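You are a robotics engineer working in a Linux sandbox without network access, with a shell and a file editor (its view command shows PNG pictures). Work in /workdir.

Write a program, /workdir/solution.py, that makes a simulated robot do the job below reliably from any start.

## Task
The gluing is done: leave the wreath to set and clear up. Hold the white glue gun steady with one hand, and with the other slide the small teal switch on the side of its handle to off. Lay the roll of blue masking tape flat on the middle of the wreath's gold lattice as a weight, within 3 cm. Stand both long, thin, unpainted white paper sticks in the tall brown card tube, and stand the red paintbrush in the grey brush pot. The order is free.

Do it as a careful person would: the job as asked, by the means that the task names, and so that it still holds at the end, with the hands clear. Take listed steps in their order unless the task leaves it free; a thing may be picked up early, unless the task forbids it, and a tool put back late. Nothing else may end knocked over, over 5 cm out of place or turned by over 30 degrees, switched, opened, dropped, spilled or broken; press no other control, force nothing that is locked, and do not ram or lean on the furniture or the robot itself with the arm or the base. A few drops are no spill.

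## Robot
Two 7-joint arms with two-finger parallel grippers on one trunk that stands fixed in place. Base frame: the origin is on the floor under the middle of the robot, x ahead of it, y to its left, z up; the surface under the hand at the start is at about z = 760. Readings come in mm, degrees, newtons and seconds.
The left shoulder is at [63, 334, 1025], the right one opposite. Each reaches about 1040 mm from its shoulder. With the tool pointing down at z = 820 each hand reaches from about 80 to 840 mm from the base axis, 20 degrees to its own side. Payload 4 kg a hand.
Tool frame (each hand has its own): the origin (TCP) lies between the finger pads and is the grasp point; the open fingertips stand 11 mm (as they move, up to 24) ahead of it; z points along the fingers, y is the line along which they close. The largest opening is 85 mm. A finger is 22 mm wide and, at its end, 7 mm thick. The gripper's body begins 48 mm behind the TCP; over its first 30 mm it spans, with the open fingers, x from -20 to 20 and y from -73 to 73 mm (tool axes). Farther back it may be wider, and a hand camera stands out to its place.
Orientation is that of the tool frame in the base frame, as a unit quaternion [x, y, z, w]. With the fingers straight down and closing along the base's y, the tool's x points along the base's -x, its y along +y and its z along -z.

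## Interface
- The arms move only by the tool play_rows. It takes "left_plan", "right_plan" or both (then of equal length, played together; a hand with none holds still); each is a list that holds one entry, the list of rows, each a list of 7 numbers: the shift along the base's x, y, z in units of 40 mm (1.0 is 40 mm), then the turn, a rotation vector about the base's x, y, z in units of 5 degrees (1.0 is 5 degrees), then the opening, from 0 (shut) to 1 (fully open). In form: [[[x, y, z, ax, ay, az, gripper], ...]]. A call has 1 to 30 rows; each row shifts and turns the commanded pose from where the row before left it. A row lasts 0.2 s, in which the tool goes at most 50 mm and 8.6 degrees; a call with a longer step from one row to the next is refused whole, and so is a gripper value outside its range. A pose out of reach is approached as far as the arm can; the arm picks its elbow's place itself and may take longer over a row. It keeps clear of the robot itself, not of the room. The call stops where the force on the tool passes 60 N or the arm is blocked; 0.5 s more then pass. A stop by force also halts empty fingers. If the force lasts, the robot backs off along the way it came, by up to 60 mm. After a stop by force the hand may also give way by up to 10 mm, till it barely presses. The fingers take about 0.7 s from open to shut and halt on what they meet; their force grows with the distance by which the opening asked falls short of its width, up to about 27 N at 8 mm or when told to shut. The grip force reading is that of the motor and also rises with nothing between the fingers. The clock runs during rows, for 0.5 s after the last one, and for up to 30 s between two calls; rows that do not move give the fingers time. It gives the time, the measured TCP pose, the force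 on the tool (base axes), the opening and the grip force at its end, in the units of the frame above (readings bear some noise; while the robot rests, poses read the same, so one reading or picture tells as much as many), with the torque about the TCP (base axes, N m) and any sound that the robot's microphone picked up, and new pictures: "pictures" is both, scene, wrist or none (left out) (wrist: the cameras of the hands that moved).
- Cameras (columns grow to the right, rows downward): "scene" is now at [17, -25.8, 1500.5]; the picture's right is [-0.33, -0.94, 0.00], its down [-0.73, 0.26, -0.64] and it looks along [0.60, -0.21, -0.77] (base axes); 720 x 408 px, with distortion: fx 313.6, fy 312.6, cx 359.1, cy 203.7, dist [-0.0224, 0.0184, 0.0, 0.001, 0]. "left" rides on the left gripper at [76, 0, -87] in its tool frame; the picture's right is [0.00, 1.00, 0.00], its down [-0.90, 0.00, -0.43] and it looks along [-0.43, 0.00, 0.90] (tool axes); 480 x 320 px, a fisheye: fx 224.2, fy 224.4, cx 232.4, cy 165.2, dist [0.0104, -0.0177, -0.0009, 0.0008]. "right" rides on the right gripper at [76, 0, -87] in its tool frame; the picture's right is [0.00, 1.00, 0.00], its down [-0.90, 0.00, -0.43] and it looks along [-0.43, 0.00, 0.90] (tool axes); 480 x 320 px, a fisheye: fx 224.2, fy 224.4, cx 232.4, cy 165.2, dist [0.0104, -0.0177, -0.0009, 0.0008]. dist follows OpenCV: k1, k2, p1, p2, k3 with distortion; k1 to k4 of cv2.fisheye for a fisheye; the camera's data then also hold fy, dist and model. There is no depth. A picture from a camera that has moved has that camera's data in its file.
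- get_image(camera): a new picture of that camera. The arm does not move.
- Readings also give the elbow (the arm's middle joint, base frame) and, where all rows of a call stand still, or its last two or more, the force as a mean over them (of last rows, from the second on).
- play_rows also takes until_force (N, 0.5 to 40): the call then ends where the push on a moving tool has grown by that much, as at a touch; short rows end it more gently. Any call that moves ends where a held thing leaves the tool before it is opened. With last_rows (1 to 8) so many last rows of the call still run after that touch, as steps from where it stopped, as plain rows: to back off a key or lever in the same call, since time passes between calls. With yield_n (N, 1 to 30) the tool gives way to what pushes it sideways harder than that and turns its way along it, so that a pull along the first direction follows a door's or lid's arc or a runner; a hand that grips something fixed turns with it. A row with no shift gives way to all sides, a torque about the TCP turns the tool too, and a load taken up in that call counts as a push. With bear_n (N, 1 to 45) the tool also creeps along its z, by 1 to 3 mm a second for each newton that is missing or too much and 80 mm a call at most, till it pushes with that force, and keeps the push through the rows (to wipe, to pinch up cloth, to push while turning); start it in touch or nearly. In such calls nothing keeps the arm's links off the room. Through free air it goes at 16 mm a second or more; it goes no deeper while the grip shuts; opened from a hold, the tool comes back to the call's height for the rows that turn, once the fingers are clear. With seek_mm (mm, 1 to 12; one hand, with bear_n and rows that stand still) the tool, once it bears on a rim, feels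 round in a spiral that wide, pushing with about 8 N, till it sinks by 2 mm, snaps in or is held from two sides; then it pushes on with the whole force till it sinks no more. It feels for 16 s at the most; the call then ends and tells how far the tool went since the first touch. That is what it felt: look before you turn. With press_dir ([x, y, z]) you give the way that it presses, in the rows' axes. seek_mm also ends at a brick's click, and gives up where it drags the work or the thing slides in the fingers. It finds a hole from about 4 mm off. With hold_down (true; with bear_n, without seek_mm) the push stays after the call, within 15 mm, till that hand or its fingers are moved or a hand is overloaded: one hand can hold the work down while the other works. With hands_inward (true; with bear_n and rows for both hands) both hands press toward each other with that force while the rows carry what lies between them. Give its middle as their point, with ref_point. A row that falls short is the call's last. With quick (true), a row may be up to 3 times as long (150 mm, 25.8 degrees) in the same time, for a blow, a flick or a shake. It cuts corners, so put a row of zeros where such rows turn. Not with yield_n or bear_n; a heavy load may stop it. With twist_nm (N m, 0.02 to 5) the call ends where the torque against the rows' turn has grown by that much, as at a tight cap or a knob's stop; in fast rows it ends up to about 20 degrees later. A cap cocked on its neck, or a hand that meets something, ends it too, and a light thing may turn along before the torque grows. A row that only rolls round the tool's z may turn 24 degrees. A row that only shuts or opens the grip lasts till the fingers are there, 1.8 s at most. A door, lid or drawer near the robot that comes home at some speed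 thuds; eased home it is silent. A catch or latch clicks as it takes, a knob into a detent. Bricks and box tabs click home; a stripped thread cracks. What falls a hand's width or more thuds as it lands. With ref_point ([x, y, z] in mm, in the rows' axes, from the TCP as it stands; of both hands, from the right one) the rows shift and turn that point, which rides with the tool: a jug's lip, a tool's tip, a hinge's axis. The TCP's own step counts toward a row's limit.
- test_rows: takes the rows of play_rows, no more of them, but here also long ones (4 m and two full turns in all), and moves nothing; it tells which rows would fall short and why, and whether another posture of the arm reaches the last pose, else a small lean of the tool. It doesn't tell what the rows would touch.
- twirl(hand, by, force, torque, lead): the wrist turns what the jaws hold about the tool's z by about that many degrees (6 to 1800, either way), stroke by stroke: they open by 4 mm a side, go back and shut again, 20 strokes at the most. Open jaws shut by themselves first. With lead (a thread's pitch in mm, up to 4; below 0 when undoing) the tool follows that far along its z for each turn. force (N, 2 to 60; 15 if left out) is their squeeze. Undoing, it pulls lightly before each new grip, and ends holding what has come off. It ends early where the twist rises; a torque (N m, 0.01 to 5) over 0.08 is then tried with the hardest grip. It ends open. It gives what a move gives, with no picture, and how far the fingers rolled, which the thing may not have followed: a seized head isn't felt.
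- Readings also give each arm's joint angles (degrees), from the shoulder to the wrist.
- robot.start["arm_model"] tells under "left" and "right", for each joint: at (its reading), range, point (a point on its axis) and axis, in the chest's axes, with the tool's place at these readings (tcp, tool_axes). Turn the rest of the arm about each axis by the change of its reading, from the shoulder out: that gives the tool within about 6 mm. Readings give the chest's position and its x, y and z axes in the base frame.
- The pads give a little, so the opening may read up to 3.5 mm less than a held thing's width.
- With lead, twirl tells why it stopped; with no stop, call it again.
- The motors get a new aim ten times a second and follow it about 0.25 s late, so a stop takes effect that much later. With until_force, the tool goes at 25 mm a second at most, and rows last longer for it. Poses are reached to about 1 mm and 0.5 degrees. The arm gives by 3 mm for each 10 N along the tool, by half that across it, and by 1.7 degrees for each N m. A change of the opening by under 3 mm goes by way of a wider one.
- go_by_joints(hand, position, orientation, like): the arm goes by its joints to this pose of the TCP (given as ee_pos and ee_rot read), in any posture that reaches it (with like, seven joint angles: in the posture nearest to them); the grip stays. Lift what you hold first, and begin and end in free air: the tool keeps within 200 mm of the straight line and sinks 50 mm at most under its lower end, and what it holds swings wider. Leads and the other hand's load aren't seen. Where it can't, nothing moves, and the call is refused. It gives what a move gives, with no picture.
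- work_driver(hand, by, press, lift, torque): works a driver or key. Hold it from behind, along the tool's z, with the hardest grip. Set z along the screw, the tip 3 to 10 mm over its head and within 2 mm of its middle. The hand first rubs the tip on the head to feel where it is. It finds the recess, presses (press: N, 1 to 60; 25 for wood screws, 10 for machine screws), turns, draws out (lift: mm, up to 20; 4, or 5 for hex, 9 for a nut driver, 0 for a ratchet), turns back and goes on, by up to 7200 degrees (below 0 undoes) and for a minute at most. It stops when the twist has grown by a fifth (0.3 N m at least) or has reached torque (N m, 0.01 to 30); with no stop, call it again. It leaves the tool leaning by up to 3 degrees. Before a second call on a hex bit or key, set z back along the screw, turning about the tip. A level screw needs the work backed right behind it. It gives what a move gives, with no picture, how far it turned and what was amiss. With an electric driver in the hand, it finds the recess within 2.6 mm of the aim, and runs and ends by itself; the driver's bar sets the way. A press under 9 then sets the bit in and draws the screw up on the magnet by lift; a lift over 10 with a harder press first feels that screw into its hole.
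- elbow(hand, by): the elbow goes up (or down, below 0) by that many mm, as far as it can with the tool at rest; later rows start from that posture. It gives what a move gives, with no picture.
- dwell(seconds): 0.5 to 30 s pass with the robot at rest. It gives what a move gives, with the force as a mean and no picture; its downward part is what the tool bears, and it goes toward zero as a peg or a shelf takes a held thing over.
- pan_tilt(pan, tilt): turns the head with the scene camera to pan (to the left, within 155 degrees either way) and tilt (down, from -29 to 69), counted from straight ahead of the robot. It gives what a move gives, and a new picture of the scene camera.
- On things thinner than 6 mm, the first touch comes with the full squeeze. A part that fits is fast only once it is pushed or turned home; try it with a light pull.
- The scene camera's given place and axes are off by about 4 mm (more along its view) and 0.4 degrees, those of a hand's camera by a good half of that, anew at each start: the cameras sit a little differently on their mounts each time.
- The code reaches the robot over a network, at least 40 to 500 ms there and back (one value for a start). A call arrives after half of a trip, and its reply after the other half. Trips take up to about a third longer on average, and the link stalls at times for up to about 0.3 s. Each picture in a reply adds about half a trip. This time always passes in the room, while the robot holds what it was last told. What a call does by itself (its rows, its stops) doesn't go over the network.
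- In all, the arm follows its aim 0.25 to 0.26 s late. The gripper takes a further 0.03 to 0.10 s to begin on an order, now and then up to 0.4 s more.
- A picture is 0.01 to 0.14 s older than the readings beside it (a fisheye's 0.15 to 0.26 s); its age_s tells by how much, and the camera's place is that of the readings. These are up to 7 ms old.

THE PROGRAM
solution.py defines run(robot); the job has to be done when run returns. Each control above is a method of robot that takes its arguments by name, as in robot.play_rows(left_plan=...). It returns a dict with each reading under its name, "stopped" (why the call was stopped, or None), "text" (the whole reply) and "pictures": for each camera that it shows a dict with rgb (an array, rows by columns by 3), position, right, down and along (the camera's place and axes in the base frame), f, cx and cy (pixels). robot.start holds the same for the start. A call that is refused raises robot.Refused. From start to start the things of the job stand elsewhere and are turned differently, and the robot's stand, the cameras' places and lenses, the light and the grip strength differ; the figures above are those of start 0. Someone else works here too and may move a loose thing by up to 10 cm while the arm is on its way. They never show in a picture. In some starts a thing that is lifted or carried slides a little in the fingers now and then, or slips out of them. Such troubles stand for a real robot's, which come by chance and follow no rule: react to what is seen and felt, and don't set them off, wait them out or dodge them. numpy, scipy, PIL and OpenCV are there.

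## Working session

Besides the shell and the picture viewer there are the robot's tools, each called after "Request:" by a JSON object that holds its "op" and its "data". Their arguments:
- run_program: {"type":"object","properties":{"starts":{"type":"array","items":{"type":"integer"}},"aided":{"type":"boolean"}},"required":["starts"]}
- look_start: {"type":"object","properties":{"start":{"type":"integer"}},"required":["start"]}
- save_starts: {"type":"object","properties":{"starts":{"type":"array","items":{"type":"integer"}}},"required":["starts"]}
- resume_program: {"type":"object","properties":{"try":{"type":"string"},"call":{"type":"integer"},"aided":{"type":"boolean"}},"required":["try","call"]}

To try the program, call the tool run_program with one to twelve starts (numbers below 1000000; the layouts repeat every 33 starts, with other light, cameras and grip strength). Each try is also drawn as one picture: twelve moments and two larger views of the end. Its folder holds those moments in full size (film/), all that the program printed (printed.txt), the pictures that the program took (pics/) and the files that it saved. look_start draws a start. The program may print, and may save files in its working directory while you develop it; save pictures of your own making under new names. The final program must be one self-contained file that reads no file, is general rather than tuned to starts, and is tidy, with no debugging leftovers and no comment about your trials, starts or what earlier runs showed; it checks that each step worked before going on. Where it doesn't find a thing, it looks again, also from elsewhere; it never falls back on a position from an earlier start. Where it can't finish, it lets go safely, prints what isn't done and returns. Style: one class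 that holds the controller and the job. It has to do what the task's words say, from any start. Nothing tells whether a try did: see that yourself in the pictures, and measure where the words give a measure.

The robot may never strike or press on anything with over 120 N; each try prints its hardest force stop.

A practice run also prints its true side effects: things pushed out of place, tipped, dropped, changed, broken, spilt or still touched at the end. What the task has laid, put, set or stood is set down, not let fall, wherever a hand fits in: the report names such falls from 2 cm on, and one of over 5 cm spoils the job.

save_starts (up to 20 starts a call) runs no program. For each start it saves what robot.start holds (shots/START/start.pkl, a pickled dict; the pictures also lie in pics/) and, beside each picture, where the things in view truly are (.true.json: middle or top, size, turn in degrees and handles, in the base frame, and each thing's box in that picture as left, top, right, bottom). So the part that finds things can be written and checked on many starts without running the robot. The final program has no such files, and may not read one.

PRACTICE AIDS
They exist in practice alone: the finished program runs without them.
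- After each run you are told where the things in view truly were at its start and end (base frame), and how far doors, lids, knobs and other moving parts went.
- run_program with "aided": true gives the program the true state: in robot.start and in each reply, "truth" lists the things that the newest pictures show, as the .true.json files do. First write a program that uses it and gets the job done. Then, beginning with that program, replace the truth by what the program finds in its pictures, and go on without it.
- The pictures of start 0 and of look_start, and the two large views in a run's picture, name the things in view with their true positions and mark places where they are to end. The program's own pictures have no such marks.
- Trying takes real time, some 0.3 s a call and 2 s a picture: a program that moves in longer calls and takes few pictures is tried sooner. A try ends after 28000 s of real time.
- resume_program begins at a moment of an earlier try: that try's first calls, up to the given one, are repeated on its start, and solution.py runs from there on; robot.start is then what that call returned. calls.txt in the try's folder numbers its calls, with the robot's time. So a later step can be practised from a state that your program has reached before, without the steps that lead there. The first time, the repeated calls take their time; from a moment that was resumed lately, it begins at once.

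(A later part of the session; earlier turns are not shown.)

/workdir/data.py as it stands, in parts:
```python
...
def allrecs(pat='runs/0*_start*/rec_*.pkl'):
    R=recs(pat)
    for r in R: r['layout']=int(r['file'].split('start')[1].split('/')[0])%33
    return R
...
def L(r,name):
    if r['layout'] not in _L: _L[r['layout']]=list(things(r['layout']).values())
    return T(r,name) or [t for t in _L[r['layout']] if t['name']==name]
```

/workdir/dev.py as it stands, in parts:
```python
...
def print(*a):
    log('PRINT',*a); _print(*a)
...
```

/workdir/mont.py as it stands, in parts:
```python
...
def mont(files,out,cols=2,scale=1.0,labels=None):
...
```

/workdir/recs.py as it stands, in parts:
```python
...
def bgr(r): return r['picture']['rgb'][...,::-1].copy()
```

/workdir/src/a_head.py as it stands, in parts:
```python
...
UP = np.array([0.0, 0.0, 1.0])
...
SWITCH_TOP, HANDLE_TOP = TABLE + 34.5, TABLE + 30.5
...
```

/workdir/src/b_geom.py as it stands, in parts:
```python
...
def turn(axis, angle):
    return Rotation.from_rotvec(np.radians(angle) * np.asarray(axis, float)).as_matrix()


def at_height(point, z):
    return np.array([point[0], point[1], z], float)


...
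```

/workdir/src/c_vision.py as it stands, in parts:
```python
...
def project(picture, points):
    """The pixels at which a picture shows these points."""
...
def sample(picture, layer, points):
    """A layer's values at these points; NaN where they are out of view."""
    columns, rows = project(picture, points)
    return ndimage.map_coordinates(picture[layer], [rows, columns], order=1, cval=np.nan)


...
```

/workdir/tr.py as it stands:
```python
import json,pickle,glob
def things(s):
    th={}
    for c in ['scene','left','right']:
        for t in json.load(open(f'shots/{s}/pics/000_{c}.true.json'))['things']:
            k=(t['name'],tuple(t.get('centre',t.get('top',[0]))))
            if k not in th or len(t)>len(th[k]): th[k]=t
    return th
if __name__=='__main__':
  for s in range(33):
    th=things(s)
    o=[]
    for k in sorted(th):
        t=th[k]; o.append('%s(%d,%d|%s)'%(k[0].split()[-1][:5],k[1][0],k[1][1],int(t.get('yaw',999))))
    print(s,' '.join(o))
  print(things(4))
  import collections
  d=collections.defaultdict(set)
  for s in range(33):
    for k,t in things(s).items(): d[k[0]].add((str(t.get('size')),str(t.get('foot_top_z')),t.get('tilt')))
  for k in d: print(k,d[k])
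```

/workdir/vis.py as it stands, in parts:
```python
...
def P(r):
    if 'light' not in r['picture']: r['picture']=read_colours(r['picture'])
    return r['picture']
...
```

```bash
cd /workdir && cat src/e_job.py dev.py aided.py mk.sh data.py vis.py
```

```text
    # ------------------------------------------------------------ looking

    def views(self):
        """Pictures of the table: the overview first, then from other sides and from the hands."""
        yield self.overview
        for y in (-380.0, 380.0, 0.0):
            yield self.head_photo(np.array([520.0, y, TABLE]))
        for hand, y in (("right", -330.0), ("right", -60.0), ("left", 60.0), ("left", 330.0)):
            self.reach(hand, [[(np.array([500.0, y, z]), tool_axes(side, lean))]
                              for z in (1100.0, 1250.0) for side, lean in ((0, 25), (180, 0))], [0, 0, 2, 2])
            picture = self.photo(hand)
            self.rest()
            yield picture

    def look_for(self, name, finder):
        for picture in self.views():
            found = finder(picture)
            if found is not None:
                return found
        raise RuntimeError(f"the {name} isn't to be seen")

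    def survey(self):
        """Look at the whole table with the hands out of the way, and note where the tall things stand."""
        self.rest()
        self.overview = self.head_photo(np.array([560.0, 0.0, TABLE]))
        for holder in HOLDER_HEIGHT:
            self.note_holder(holder, self.look_for(holder, lambda picture: find_holder(picture, holder)))
        self.floor = TABLE + 25

    def note_holder(self, holder, centre):
        self.holders[holder] = centre
        for kind, rod in RODS.items():
            if rod["holder"] == holder and self.stood[kind]:
                self.obstacles[kind] = np.vstack([rod_balls(*resting_rod(kind, centre, facing), 20)
                                                  for facing in self.stood[kind]])

    def close_look(self, hand, name, finder, *hints):
        for _ in range(2):
            found = finder(self.photo(hand), *hints)
            if found is not None:
                return found
        raise RuntimeError(f"the {name} isn't where it was")

    # ------------------------------------------------------------ the glue gun

    def switch_off(self):
        self.survey()
        gun = self.look_for("glue gun", find_gun)
        self.obstacles["nozzle"] = rod_balls(*(on_gun(gun, spot) for spot in NOZZLE), 9)
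        self.grip("left", 60)
        self.grip("right", 0)
        self.slide_switch(self.hold_gun(gun))
        self.let_go()

    def plan_switch(self, gun, **scene):
        """The right hand's best way to the switch: its cost, its skew and lean, and the posture for it."""
        ways = [(skew, lean) for skew in (-16, -8, 0, 8, 15, 22) for lean in (45, 52, 60, 66)]
        choice = self.best_posture("right", [switch_path(gun, *way) for way in ways],
                                   [abs(skew) / 15 + lean / 30 for skew, lean in ways], floor=TABLE, **scene)
        return choice and (choice[0], ways[choice[1]], choice[2])

    def hold_gun(self, gun):
        """Grip the end of the gun's handle with the left hand, in the way that leaves the right most room."""
        plans = []
        for lean, roll in ((35, 0), (28, 0), (20, 0), (12, 0), (5, 0), (0, 0), (12, 8), (5, 8), (0, 8), (0, 14)):
            for flip in (0, 1):
                hold = self.best_posture("left", [handle_path(gun, flip, lean, roll)], floor=TABLE - 10)
                slide = hold and self.plan_switch(gun, other_joints=hold[3])
                if slide:
                    plans.append((hold[0] + slide[0] + flip + roll / 12 - lean / 18, (flip, lean, roll)))
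        if not plans:
            raise RuntimeError("the hands have no room at the glue gun")
        way = min(plans)[1]
        self.reach("left", [handle_path(gun, *way)], floor=TABLE - 10)
        for stage in (1, 2):
            seen = self.close_look("left", "glue gun", find_gun, gun)
            if np.linalg.norm(seen["switch"] - gun["switch"]) > 30 or abs(seen["angle"] - gun["angle"]) > 15:
                raise RuntimeError("the glue gun has been moved")
            gun = seen
            self.glide("left", handle_path(gun, *way)[stage], **({"until_force": 5} if stage == 2 else {}))
        if not 28 < self.grip("left", 0) < 46:
            raise RuntimeError("the left hand missed the gun's handle")
        return gun

    def slide_switch(self, gun):
        """Push the switch away from the nozzle with the lower edge of the right hand's shut fingertips."""
        plan = self.plan_switch(gun)
        if not plan:
            raise RuntimeError("the right hand has no room at the switch")
        _, way, posture = plan
        self.travel("right", posture)
        for stroke in (17, 20, 23, None):
            gun = self.close_look("right", "glue gun", find_gun, gun)
            if gun["slid"] > SWITCH_TRAVEL - 2:
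                return
            if stroke is None:
                raise RuntimeError("the switch doesn't go to off")
            clear, over_handle, _ = switch_path(gun, *way)
            self.glide("right", over_handle, speed=80)
            if self.touch("right", [0, 0, -16], speed=8):
                self.play("right", 1.3 * UP)
                self.touch("right", stroke * heading(gun["angle"] + 90), force=5, speed=10)
            self.play("right", -4 * heading(gun["angle"] + 90) + 5 * UP)
            self.glide("right", clear)

    # ------------------------------------------------------------ the tape

    def tape_paths(self, hand, centre, lean, side):
        """Ways down to the roll at this place, from the directions that the arm may take."""
        facing = bearing(centre - self.arms[hand]["point"][1])
        poses = [tape_pinch(centre, facing + skew, lean, side) for skew in range(-40, 41, 10)]
        return [[shifted(pose, rise * UP) for rise in (95, 45, 0)] for pose in poses]

    def weight_lattice(self):
        for _ in range(3):
            self.survey()
            tape, middle = self.look_for("tape", find_tape), self.look_for("wreath", find_wreath)
            if np.linalg.norm(tape - middle) < 16:
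                return
            hand, lean, side = self.plan_tape(tape, middle)
            tape = self.take_tape(hand, tape, lean, side)
            self.lay_tape(hand, middle, lean, side)
        raise RuntimeError("the tape doesn't come to lie on the middle")

    def plan_tape(self, tape, middle):
        plans = []
        for hand in HANDS:
            scene = {"floor": TABLE - 25, "carried": np.vstack([HAND_BALLS, finger_balls(55)])}
            for lean in (25, 33, 40, 46, 52):
                for side in (1, -1):
                    take = self.best_posture(hand, self.tape_paths(hand, tape, lean, side), **scene)
                    lay = take and self.best_posture(hand, self.tape_paths(hand, middle, lean, side), start=take[2], **scene)
                    if lay:
                        plans.append((take[0] + lay[0] + lean / 20, hand, lean, side))
        if not plans:
            raise RuntimeError("the tape is out of reach")
        return min(plans)[1:]

    def take_tape(self, hand, tape, lean, side):
        self.grip(hand, 55)
        for _ in range(4):
            self.reach(hand, self.tape_paths(hand, tape, lean, side), floor=TABLE - 25)
            aim, tape = tape, self.close_look(hand, "tape", find_tape, tape)
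            if np.linalg.norm(tape - aim) > 30:
                continue
            pose = tape_pinch(tape, bearing(self.pose(hand)[1][:, 0]), lean, side)
            self.glide(hand, shifted(pose, 35 * UP))
            blocked = self.move(hand, pose, until_force=3)
            aim, tape = tape, self.close_look(hand, "tape", find_tape, tape)
            if not blocked and np.linalg.norm(tape - aim) < 8:
                break
            self.glide(hand, shifted(pose, 95 * UP))
        else:
            raise RuntimeError("the fingers don't get round the tape's wall")
        if not 12 < self.grip(hand, 0) < 32:
            raise RuntimeError("the fingers missed the tape")
        ring = np.array([tape + 12 * UP + 42 * heading(angle) for angle in range(0, 360, 45)])
        self.lift(hand, np.column_stack([(ring - pose[0]) @ pose[1], np.full(len(ring), 22)]))

    def lay_tape(self, hand, middle, lean, side):
        self.reach(hand, self.tape_paths(hand, middle, lean, side), floor=TABLE - 25)
        self.check_load(hand)
        middle = self.close_look(hand, "wreath", find_wreath, middle)
        pose = tape_pinch(middle, bearing(self.pose(hand)[1][:, 0]), lean, side)
        self.glide(hand, shifted(pose, 30 * UP), speed=80)
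        if not self.touch(hand, -42 * UP, force=2.5):
            raise RuntimeError("the tape met no lattice")
        self.note("held tape")
        self.release(hand, 50)
        self.glide(hand, shifted(pose, 95 * UP), speed=100)

    # ------------------------------------------------------------ the brush and the sticks

    def stand_brush(self):
        self.survey()
        self.stand_rod("brush", [self.look_for("brush", find_brush)])

    def stand_stick(self):
        self.survey()
        sticks = self.look_for("stick", find_sticks)
        self.stand_rod("stick", [ends for stick in sticks for ends in (stick, stick[::-1])])

    def stand_rod(self, kind, choices):
        """Take one of these rods, each given by its foot and its top, and stand it in its holder."""
        hand, rod = self.plan_rod(kind, choices)
        self.take_rod(hand, kind, rod)
        self.set_rod(hand, kind)

    def stand_paths(self, kind, hold):
        """The ways into the holder for a rod held so, as (facing, path), and what the head should see."""
        holder = RODS[kind]["holder"]
        centre, depth = self.holders[holder], HOLDER_HEIGHT[holder]
        facings = [facing for facing in range(-180, 180, 15) if abs(heading(facing - bearing(centre))[1]) > 0.5
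                   and all(heading(facing - other)[0] > 0.3 for other in self.stood[kind])]
        watch = np.array([centre + rise * UP for rise in (10, depth / 2, depth, depth + 40, depth + hold[0] / 2)])
        return facings, [stand_path(kind, centre, facing, hold, self.stood[kind]) for facing in facings], watch

    def plan_rod(self, kind, choices):
        plans = []
        empty = np.vstack([HAND_BALLS, finger_balls(30)])
        _, paths, watch = self.stand_paths(kind, (RODS[kind]["held"], 0.0))
        for hand in HANDS:
            for index, rod in enumerate(choices):
                path = pick_path(kind, rod)
                take = self.best_posture(hand, [path], floor=TABLE - 25, carried=empty)
                put = take and self.best_posture(hand, paths, start=take[2], watch=watch, floor=TABLE, carried=empty,
                                                 ignore=[RODS[kind]["holder"]])
                if put:
                    plans.append((take[0] + put[0], hand, index))
        if not plans:
            raise RuntimeError(f"the {kind} is out of reach")
        _, hand, index = min(plans)
        return hand, choices[index]

    def take_rod(self, hand, kind, rod):
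        spec = RODS[kind]
        self.grip(hand, 30)
        for _ in range(4):
            self.reach(hand, [pick_path(kind, rod)], floor=TABLE - 25)
            aim, rod = rod, self.close_look(hand, kind, follow_rod, kind, rod)
            if np.linalg.norm(rod - aim, axis=1).max() > 40:
                continue
            hover, _, pose = pick_path(kind, rod)
            self.glide(hand, shifted(pose, 22 * UP))
            self.touch(hand, -30 * UP)
            self.play(hand, 1.2 * UP)
            aim, rod = rod, self.close_look(hand, kind, follow_rod, kind, rod)
            offset = (pick_path(kind, rod)[-1][0] - self.pose(hand)[0]) @ pose[1]
            if np.all(np.abs(offset) < [15, 7, 3.5]):
                break
            self.glide(hand, hover)
        else:
            raise RuntimeError(f"the fingers don't get round the {kind}")
        if not 2 < self.grip(hand, 0) < 2 * spec["radius"] + 3:
            raise RuntimeError(f"the fingers missed the {kind}")
        ends = [np.array([x, 0, ROD_DEPTH]) for x in (-spec["held"], spec["length"] - spec["held"])]
        self.lift(hand, rod_balls(*ends, 12))

    def set_rod(self, hand, kind):
        spec = RODS[kind]
        holder = spec["holder"]
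        hold = (spec["held"], 0.0)
        facings, paths, watch = self.stand_paths(kind, hold)
        empty = np.vstack([HAND_BALLS, finger_balls(30)])
        facing = facings[self.reach(hand, paths, watch=watch, floor=TABLE, carried=empty, ignore=[holder])]
        self.check_load(hand)
        self.note("held " + kind, hand)
        picture = self.head_photo(watch[3])
        self.note("hover " + kind, picture=picture)
        self.note_holder(holder, find_holder(picture, holder))
        path = stand_path(kind, self.holders[holder], facing, hold, self.stood[kind])
        self.glide(hand, path[0])
        self.glide(hand, path[2], speed=100)
        self.glide(hand, path[3], speed=60)
        if not self.touch(hand, -45 * UP):
            raise RuntimeError(f"the {kind} met no bottom")
        self.note("down " + kind, "scene")
        self.release(hand, 24)
        self.glide(hand, path[-1], speed=80)
        self.opening[hand] = 70
        self.glide(hand, (path[-1][0] - 40 * heading(facing), tool_axes(facing, 55)), speed=80)
        self.note("stood " + kind, hand)
        self.note("stood " + kind, "scene")
        self.stood[kind].append(facing)
        self.note_holder(holder, self.holders[holder])

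    # ------------------------------------------------------------ holding and letting go

    def lift(self, hand, load):
        self.load[hand], self.taken_at[hand] = load, self.pose(hand)
        self.glide(hand, shifted(self.taken_at[hand], 115 * UP), speed=100)
        self.check_load(hand)
        self.note("lifted", hand)

    def check_load(self, hand):
        if self.width(hand) < 1.5:
            raise RuntimeError(f"the {hand} hand has lost what it held")

    def release(self, hand, opening):
        self.grip(hand, opening)
        self.load[hand] = NO_BALLS

    def let_go(self):
        """Set down what a hand still carries, where it came from, and draw both hands clear."""
        for hand in reversed(HANDS):
            if hand in self.resting:
                continue
            if len(self.load[hand]) and self.width(hand) > 1.5:
                pose = self.taken_at[hand]
                self.play(hand, 100 * UP)
                self.reach(hand, [[shifted(pose, rise * UP) for rise in (115, 50)]], floor=TABLE - 25)
                self.glide(hand, shifted(pose, 35 * UP))
                self.touch(hand, -40 * UP)
            if self.opening[hand] == 0 and self.width(hand) > 1.5:
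                self.grip(hand, self.width(hand) + 22)
            self.load[hand] = NO_BALLS
            position, axes = self.pose(hand)
            if position[2] < TABLE + 110:
                self.play(hand, 40 * UP, speed=80)
                self.play(hand, 20 * UP - 65 * axes[:, 2])

    # ------------------------------------------------------------ the job

    def attempt(self, step):
        """Do a step, beginning it anew where it goes wrong; tells whether it is done."""
        for _ in range(5):
            try:
                step()
                return True
            except (RuntimeError, self.robot.Refused) as trouble:
                print(f"{step.__name__}: {trouble}")
                self.note("trouble", "scene")
                self.let_go()
        return False

    def run(self):
        steps = [(self.switch_off, "the glue gun isn't switched off"),
                 (self.weight_lattice, "the tape isn't on the middle of the lattice"),
                 (self.stand_brush, "the brush isn't in the pot"),
                 (self.stand_stick, "a stick isn't in the tube"),
                 (self.stand_stick, "a stick isn't in the tube")]
        undone = [lack for step, lack in steps if not self.attempt(step)]
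        self.survey()
        print("Not done: " + "; ".join(undone) if undone else "All done.")


import pickle, time as _time
def log(*a):
    with open('log.txt','a') as f: f.write(' '.join(map(str,a))+'\n')
_print=print
def print(*a):
    log('PRINT',*a); _print(*a)
class Dev(WreathJob):
    verbose = True
    ncall = 0
    def call(self, control, **a):
        r = WreathJob.call(self, control, **a)
        self.ncall += 1
        Dev.me = self
        self.watch_truth(r)
        hand = a.get('hand') or ('left' if 'left_plan' in a else 'right' if 'right_plan' in a else None)
        if hand and self.verbose:
            extra = {k: v for k, v in a.items() if k not in ('hand', 'left_plan', 'right_plan', 'position', 'orientation', 'like')}
            s = f"#{self.ncall} t={r['time']} {control[:4]} {hand[0]} {r[hand+'_ee_pos']} F{r[hand+'_force']} w{r[hand+'_gripper_width']} g{r[hand+'_grasp_force']} {extra or ''}"
            if 'like' in a: s += f" dq={np.abs(self.joints(hand)-a['like']).max():.1f} dp={np.linalg.norm(self.pose(hand)[0]-a['position']):.1f} J{np.round(self.joints(hand)).astype(int).tolist()}" + (f" LIKE{np.round(a['like']).astype(int).tolist()}" if np.abs(self.joints(hand)-a['like']).max()>10 else '')
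            if r['stopped']: s += ' touch' if 'as much as was asked' in r['stopped'] else ' STOP ' + str(r['stopped'])
            snd = [l for l in r['text'].split('\n') if 'sound' in l or 'heard' in l]
            log(s, *snd)
        return r
    def true(self, name):
        return [t for t in self.state.get('truth', []) if t['name'] == name]
    nshot = 0
    def record(self, what, picture):
        self.nshot += 1
        p = dict(picture); p['rgb'] = cv2.imencode('.png', picture['rgb'])[1]
        pickle.dump(dict(what=what, picture=p, truth=self.state.get('truth'), call=self.ncall,
                         poses={h: self.pose(h) for h in HANDS}, joints={h: self.joints(h) for h in HANDS}, widths={h: self.width(h) for h in HANDS}),
                    open('rec_%03d_%s.pkl' % (self.nshot, what.replace(' ', '_')), 'wb'))

    known = {}
    def watch_truth(self, r):
        if not r.get('pictures') or 'truth' not in r: return
        for t in r['truth']:
            if t['name'] in ('glue gun', 'glue gun switch', 'masking tape', 'lattice', 'tall card tube', 'brush pot'):
                c = np.array(t.get('centre', t.get('top'))); o = self.known.get(t['name'])
                if o and t['name'] != 'masking tape' and np.linalg.norm(c - o.get('centre', o.get('top'))) > 8: log('  !! moved', t['name'], o.get('centre', o.get('top')), c)
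                self.known[t['name']] = t
    def note(self, what, camera=None, picture=None):
        if picture is None:
            picture = self.photo(camera or [h for h in HANDS if h not in self.resting][0])
        self.record(what, picture)
        hs = [h for h in HANDS if h not in self.resting]
        if not hs: return
        p, A = self.pose(hs[-1])
        for t in self.state.get('truth', []):
            if t['name'] in ('masking tape', 'art brush', 'unpainted paper stick') and np.linalg.norm(t['centre'] - p) < 260 and (t['centre'][2] > 775 or what == 'trouble'):
                log('  >>', what, t['name'][-5:], t['centre'], t['yaw'], t['tilt'], t['foot_top_z'], 'in tool', (A.T @ (t['centre'] - p)).round(1))

def _ends(t):
    d = heading(t['yaw']) * t['size'][0] / 2
    return np.array([np.array(t['centre']) - d, np.array(t['centre']) + d])
def _rec(what, picture):
    Dev.me.record(what, picture); return Dev.me.known
def find_gun(picture, near=None):
    K = _rec('gun', picture); t = K['glue gun']; a = t['yaw'] + 90
    return dict(switch=at_height(np.array(t['centre']) + turn(UP, a) @ [15.5, 47.7, 0], SWITCH_TOP), angle=a, slid=7 - K.get('glue gun switch', {}).get('now', 7))
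def find_holder(picture, holder, near=None):
    return at_height(Dev.me.known[{'tube': 'tall card tube', 'pot': 'brush pot'}[holder]]['centre'], TABLE) if holder == 'pot' or _rec('survey', picture) else None
def find_tape(picture, near=None):
    return np.array(_rec('tape', picture)['masking tape']['centre']) - [0, 0, 12]
def find_wreath(picture, near=None):
    return np.array(_rec('wreath', picture)['lattice']['top'])
def find_brush(picture):
    c = [t for t in Dev.me.true('art brush') if abs(t['centre'][0] - Dev.me.known['glue gun']['centre'][0] - 70) > 8 or abs(t['centre'][1] - Dev.me.known['glue gun']['centre'][1] - 237) > 8]
    return _ends(c[0]) if c else None
def find_sticks(picture):
    return [_ends(t) for t in Dev.me.true('unpainted paper stick') if t['centre'][2] < 800] or None
def follow_rod(picture, kind, near):
    _rec(kind, picture)
    if kind == 'brush': return find_brush(picture)
    c = find_sticks(picture)
    return c and min(c + [e[::-1] for e in c], key=lambda e: np.linalg.norm(e - near))
def run(robot):
    Dev(robot).run()
#!/bin/bash
cd /workdir; cat $(ls src/[a-y]*_*.py | LC_ALL=C sort) dev.py $1 > solution.py; python3 -m py_compile solution.py
import pickle,glob,json,numpy as np,cv2
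from recs import *
from tr import things
def shots():
    out=[]
    for d in sorted(glob.glob('shots/*'),key=lambda d:int(d.split('/')[1])):
        s=int(d.split('/')[1]); st=pickle.load(open(d+'/start.pkl','rb'))
        out.append(dict(what='shot',picture=st['pictures']['scene'],truth=json.load(open(d+'/pics/000_scene.true.json'))['things'],file=d,layout=s%33))
    return out
def allrecs(pat='runs/0*_start*/rec_*.pkl'):
    R=recs(pat)
    for r in R: r['layout']=int(r['file'].split('start')[1].split('/')[0])%33
    return R
def T(r,name): return [t for t in (r['truth'] or []) if t['name']==name]
_L={}
def L(r,name):
    if r['layout'] not in _L: _L[r['layout']]=list(things(r['layout']).values())
    return T(r,name) or [t for t in _L[r['layout']] if t['name']==name]
from data import *
import time
exec(''.join(open(f).read() for f in sorted(glob.glob('src/[a-c]*_*.py'))))
def P(r):
    if 'light' not in r['picture']: r['picture']=read_colours(r['picture'])
    return r['picture']
def cam(r): return 'hand' if r['picture']['model']=='fisheye' else 'head'
```

```bash
cd /workdir && cat recs.py ev1.py ev2.py ev3.py mont.py; ls runs; ls runs/008_start1 | head -80; ls runs/00[78]_start*/rec_*gun*.pkl | wc -l
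```

```text
import pickle,glob,cv2,numpy as np
def load(f):
    r=pickle.load(open(f,'rb')); r['picture']['rgb']=cv2.imdecode(r['picture']['rgb'],1); r['file']=f; return r
def recs(pat): return [load(f) for f in sorted(glob.glob(pat))]
def bgr(r): return r['picture']['rgb'][...,::-1].copy()
from vis import *
import sys
np.set_printoptions(suppress=True,linewidth=160)
def rep(name,o):
    if not o: return
    v=np.array([e for e,_ in o]); d=np.linalg.norm(v[:,:2],axis=1)
    print(name,len(v),'mean',np.nanmean(v,0).round(2),'sd',np.nanstd(v,0).round(2),'max',np.nanmax(d).round(1),'minq %.2f'%v[:,-1].min(),'none',np.isnan(d).sum())
    for (e,f),dd in zip(o,d):
        if not dd<LIM: print('    ',f,np.round(e,2))
def tryf(o,r,f,t,*a):
    t0=time.time(); x=f(P(r),*a); o.append(([*((x-t)[:2] if x is not None else [np.nan]*2),time.time()-t0,DBG[-1]],r['file']))
LIM=18
if __name__=='__main__':
  R=allrecs('runs/00[78]_start*/rec_001_survey.pkl')+allrecs('runs/008_start*/rec_*stood_stick.pkl')[1::4]
  for nm,D in (('surv',R[:12]),('shots',shots())):
    for key,name,f,a in (('centre','tall card tube',find_holder,lambda r:['tube']),('centre','brush pot',find_holder,lambda r:['pot']),('top','lattice',find_wreath,lambda r:[]),('centre','masking tape',find_tape,lambda r:[np.array(L(r,'lattice')[0]['top'])])):
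        o=[]
        for r in D: tryf(o,r,f,np.array(L(r,name)[0][key]),*a(r))
        rep(nm+' '+name,o)
from vis import *
import sys
np.set_printoptions(suppress=True,linewidth=160)
def ends(t):
    d = heading(t['yaw']) * t['size'][0] / 2
    return np.array([np.array(t['centre']) - d, np.array(t['centre']) + d])
def rods(r,kind):
    if kind=='stick': return [ends(t) for t in T(r,'unpainted paper stick') if t['centre'][2]<790]
    g=L(r,'glue gun')[0]['centre']
    return [ends(t) for t in T(r,'art brush') if t['centre'][2]<790 and np.hypot(t['centre'][0]-g[0]-70,t['centre'][1]-g[1]-237)>15]
def err(e,t,kind):
    c=[e,e[::-1]] if kind=='stick' else [e]
    return min(np.linalg.norm((x-t)[:,:2],axis=1).max() for x in c)
if __name__=='__main__':
  kind=sys.argv[1]
  D=[r for r in allrecs(sys.argv[2] if len(sys.argv)>2 else 'runs/00[78]_start*/rec_*_survey.pkl') if abs(r['poses']['left'][0][1]-620)<5 and abs(r['poses']['right'][0][1]+620)<5]
  for r in D[::int(sys.argv[3]) if len(sys.argv)>3 else 1]:
    DBG.clear(); t0=time.time(); fr=find_table(P(r)); F=find_rods(P(r),kind,fr); tr=rods(r,kind)
    print(r['file'][5:-11],len(tr),int(fr[0,0]-L(r,"glue gun")[0]["centre"][0]),int(fr[1,1]-L(r,"glue gun")[0]["centre"][1]),int(fr[1,0]),'%.1fs'%(time.time()-t0),' '.join('%.2f/%s'%(s,'%.0f'%e if e<80 else 'X(%d,%d|%d)'%(*f.mean(0)[:2],bearing(f[1]-f[0]))) for s,f in zip(DBG,F) for e in [min([err(f,t,kind) for t in tr]+[999])]))
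from ev2 import *
rng=np.random.default_rng(0)
for kind in ('brush','stick'):
  o={'hover':[],'down':[]}
  for r in allrecs(sys.argv[1] if len(sys.argv)>1 else 'runs/00[78]_start*/rec_*.pkl'):
    if r['what']!=kind: continue
    p=r['picture']; h=min(HANDS,key=lambda h:np.linalg.norm(r['poses'][h][0]-p['position'])); X,A=r['poses'][h]
    c=rods(r,kind); 
    if kind=='stick': c+= [e[::-1] for e in c]
    if not c: print('no truth',r['file']); continue
    nominal=np.array([X+A[:,0]*(k-RODS[kind]['held']) for k in (0,RODS[kind]['length'])]); nominal[:,2]=TABLE+RODS[kind]['radius']
    t=min(c,key=lambda e:np.linalg.norm(e-nominal))
    near=nominal+[*rng.normal(0,12,2),0]; near[0,:2]+=rng.normal(0,15,2)
    t0=time.time(); e=follow_rod(P(r),kind,near); dt=time.time()-t0
    k='hover' if X[2]>830 else 'down'
    if e is None: print('none',r['file'],DBG[-1]); continue
    g=(pick_path(kind,e)[-1][0]-pick_path(kind,t)[-1][0])@A
    v=[g[0],g[1],(bearing(e[1]-e[0])-bearing(t[1]-t[0])+180)%360-180,DBG[-1],dt]
    o[k].append(v)
    if abs(g[0])>8 or abs(g[1])>4 or abs(v[2])>2.5: print('  ',k,r['file'],np.round(v,2),(t[1]-nominal[1]).round())
  for k,v in o.items():
    v=np.array(v); print(kind,k,len(v),'mean',v.mean(0).round(2),'sd',v.std(0).round(2),'minq',v[:,3].min().round(2))
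import sys,cv2,numpy as np
def mont(files,out,cols=2,scale=1.0,labels=None):
    ims=[cv2.imread(f) if isinstance(f,str) else f for f in files]
    ims=[cv2.resize(i,None,fx=scale,fy=scale,interpolation=cv2.INTER_CUBIC if scale>1 else cv2.INTER_AREA) for i in ims]
    h=max(i.shape[0] for i in ims); w=max(i.shape[1] for i in ims)
    rows=(len(ims)+cols-1)//cols
    M=np.zeros((rows*h,cols*w,3),np.uint8)
    for k,i in enumerate(ims):
        r,c=divmod(k,cols); M[r*h:r*h+i.shape[0],c*w:c*w+i.shape[1]]=i
        if labels: cv2.putText(M,str(labels[k]),(c*w+4,r*h+16),0,0.55,(0,0,255),2)
    cv2.imwrite(out,M)
if __name__=='__main__':
    mont(sys.argv[4:],sys.argv[1],int(sys.argv[2]),float(sys.argv[3]))
003_start0
004_start0
004_start2
005_start2
006_start0
007_start0
007_start1
007_start2
007_start3
008_start1
008_start14
008_start16
008_start18
008_start19
008_start24
008_start31
008_start9
calls.txt
film
film.png
log.txt
pics
printed.txt
rec_001_survey.pkl
rec_002_gun.pkl
rec_003_gun.pkl
rec_004_gun.pkl
rec_005_gun.pkl
rec_006_gun.pkl
rec_007_survey.pkl
rec_008_tape.pkl
rec_009_wreath.pkl
rec_010_tape.pkl
rec_011_tape.pkl
rec_012_lifted.pkl
rec_013_wreath.pkl
rec_014_held_tape.pkl
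rec_015_survey.pkl
rec_016_tape.pkl
rec_017_wreath.pkl
rec_018_survey.pkl
rec_019_brush.pkl
rec_020_brush.pkl
rec_021_lifted.pkl
rec_022_held_brush.pkl
rec_023_hover_brush.pkl
rec_024_down_brush.pkl
rec_025_stood_brush.pkl
rec_026_stood_brush.pkl
rec_027_survey.pkl
rec_028_stick.pkl
rec_029_stick.pkl
rec_030_lifted.pkl
rec_031_held_stick.pkl
rec_032_hover_stick.pkl
rec_033_survey.pkl
rec_034_down_stick.pkl
rec_035_stood_stick.pkl
rec_036_stood_stick.pkl
rec_037_survey.pkl
rec_038_stick.pkl
rec_039_stick.pkl
rec_040_lifted.pkl
rec_041_held_stick.pkl
rec_042_hover_stick.pkl
rec_043_survey.pkl
rec_044_down_stick.pkl
rec_045_stood_stick.pkl
rec_046_stood_stick.pkl
rec_047_survey.pkl
solution.py
76
```

```bash
cd /workdir && cat > m1.py <<'E'
from vis import *
from mont import mont
ims=[];lab=[]
for d in ('008_start1','008_start18','008_start9'):
    for r in allrecs(f'runs/{d}/rec_00[3-6]_gun.pkl'):
        ims.append(bgr(r)); lab.append(r['file'][9:-8])
mont(ims,'v/gunpics.png',4,1.0,lab)
E
python3 m1.py; python3 - <<'E'
import sys; sys.path.insert(0,'/workdir')
import os; os.chdir('/workdir')
from data import *
r=allrecs('runs/008_start1/rec_005_gun.pkl')[0]
for t in r['truth']:
    if 'gun' in t['name']: print(t)
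E
```

```text
{'name': 'glue gun', 'centre': [577.0, 334.0, 779.0], 'size': [173.0, 32.0, 174.0], 'yaw': -90.0, 'tilt': 88, 'foot_top_z': [756.0, 802.0], 'handles': [[562.0, 391.0, 775.0]]}
{'name': 'glue gun switch', 'centre': [592.0, 382.0, 792.0], 'handles': [[592.0, 382.0, 794.0]], 'moves': 'slides', 'axis': [0.01, -1.0, 0.06], 'now': 7.0, 'shut_open': [0.0, 7.0]}
{'name': 'glue gun trigger', 'centre': [585.0, 351.0, 778.0], 'handles': [[569.0, 349.0, 778.0]], 'moves': 'turns', 'axis': [0.03, -0.06, -1.0], 'pivot': [612.0, 342.0, 779.0], 'now': -0.0, 'shut_open': [0.0, 20.0]}
{'name': 'glue gun cord', 'centre': [773.0, 371.0, 768.0], 'corners': [[1110.0, 440.0, 819.0], [1110.0, 440.0, 819.0], [471.0, 403.0, 766.0], [479.0, 352.0, 765.0]], 'top_z': 820.0}
```

View /workdir/v/gunpics.png

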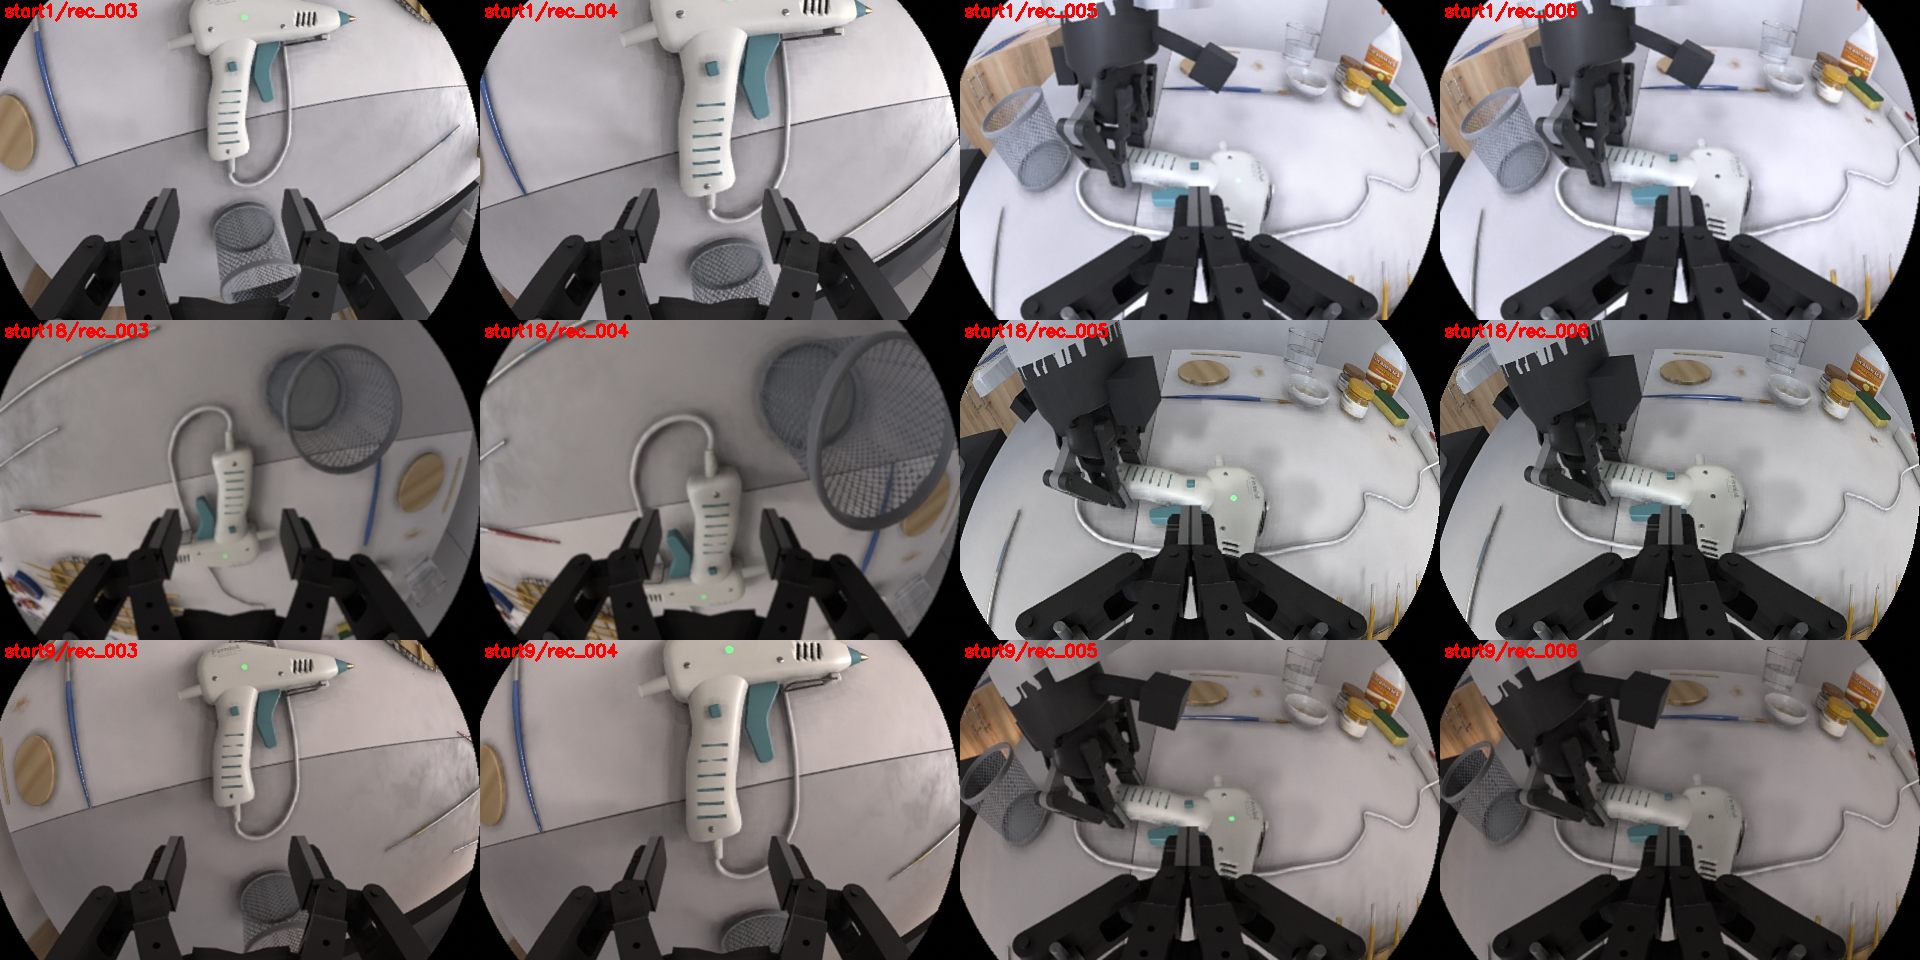

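```bash
cd /workdir && cat > m2.py <<'E'
from vis import *
from mont import mont
def tg(r):
    t=L(r,'glue gun')[0]; a=t['yaw']+90
    return dict(switch=at_height(np.array(t['centre']) + turn(UP, a) @ [15.5, 47.7, 0], SWITCH_TOP), angle=a)
if __name__=='__main__':
  ims=[];lab=[]
  for d in ('008_start1','008_start18','008_start9'):
    for r in allrecs(f'runs/{d}/rec_00[2-6]_gun.pkl'):
        g=tg(r); p=P(r)
        o=np.moveaxis(np.mgrid[-100:70:0.6,-140:50:0.6],0,-1)
        pts=np.concatenate([o,np.full(o.shape[:2]+(1,),788.)],2)@turn(UP,g['angle']).T+at_height(g['switch'],0)
        c,w=project(p,pts); im=cv2.remap(bgr(r),c.astype(np.float32),w.astype(np.float32),cv2.INTER_LINEAR)
        t=np.nan_to_num(sample(p,'teal',pts)); im2=cv2.cvtColor((t*255).astype(np.uint8),cv2.COLOR_GRAY2BGR)
        ims.append(np.vstack([im,im2])[::-1,::-1].copy()); lab.append(r['file'][9:-8])
  mont(ims,'v/gunpics.png',5,0.9,lab)
E
python3 m2.py
```

```text
(no output)
```

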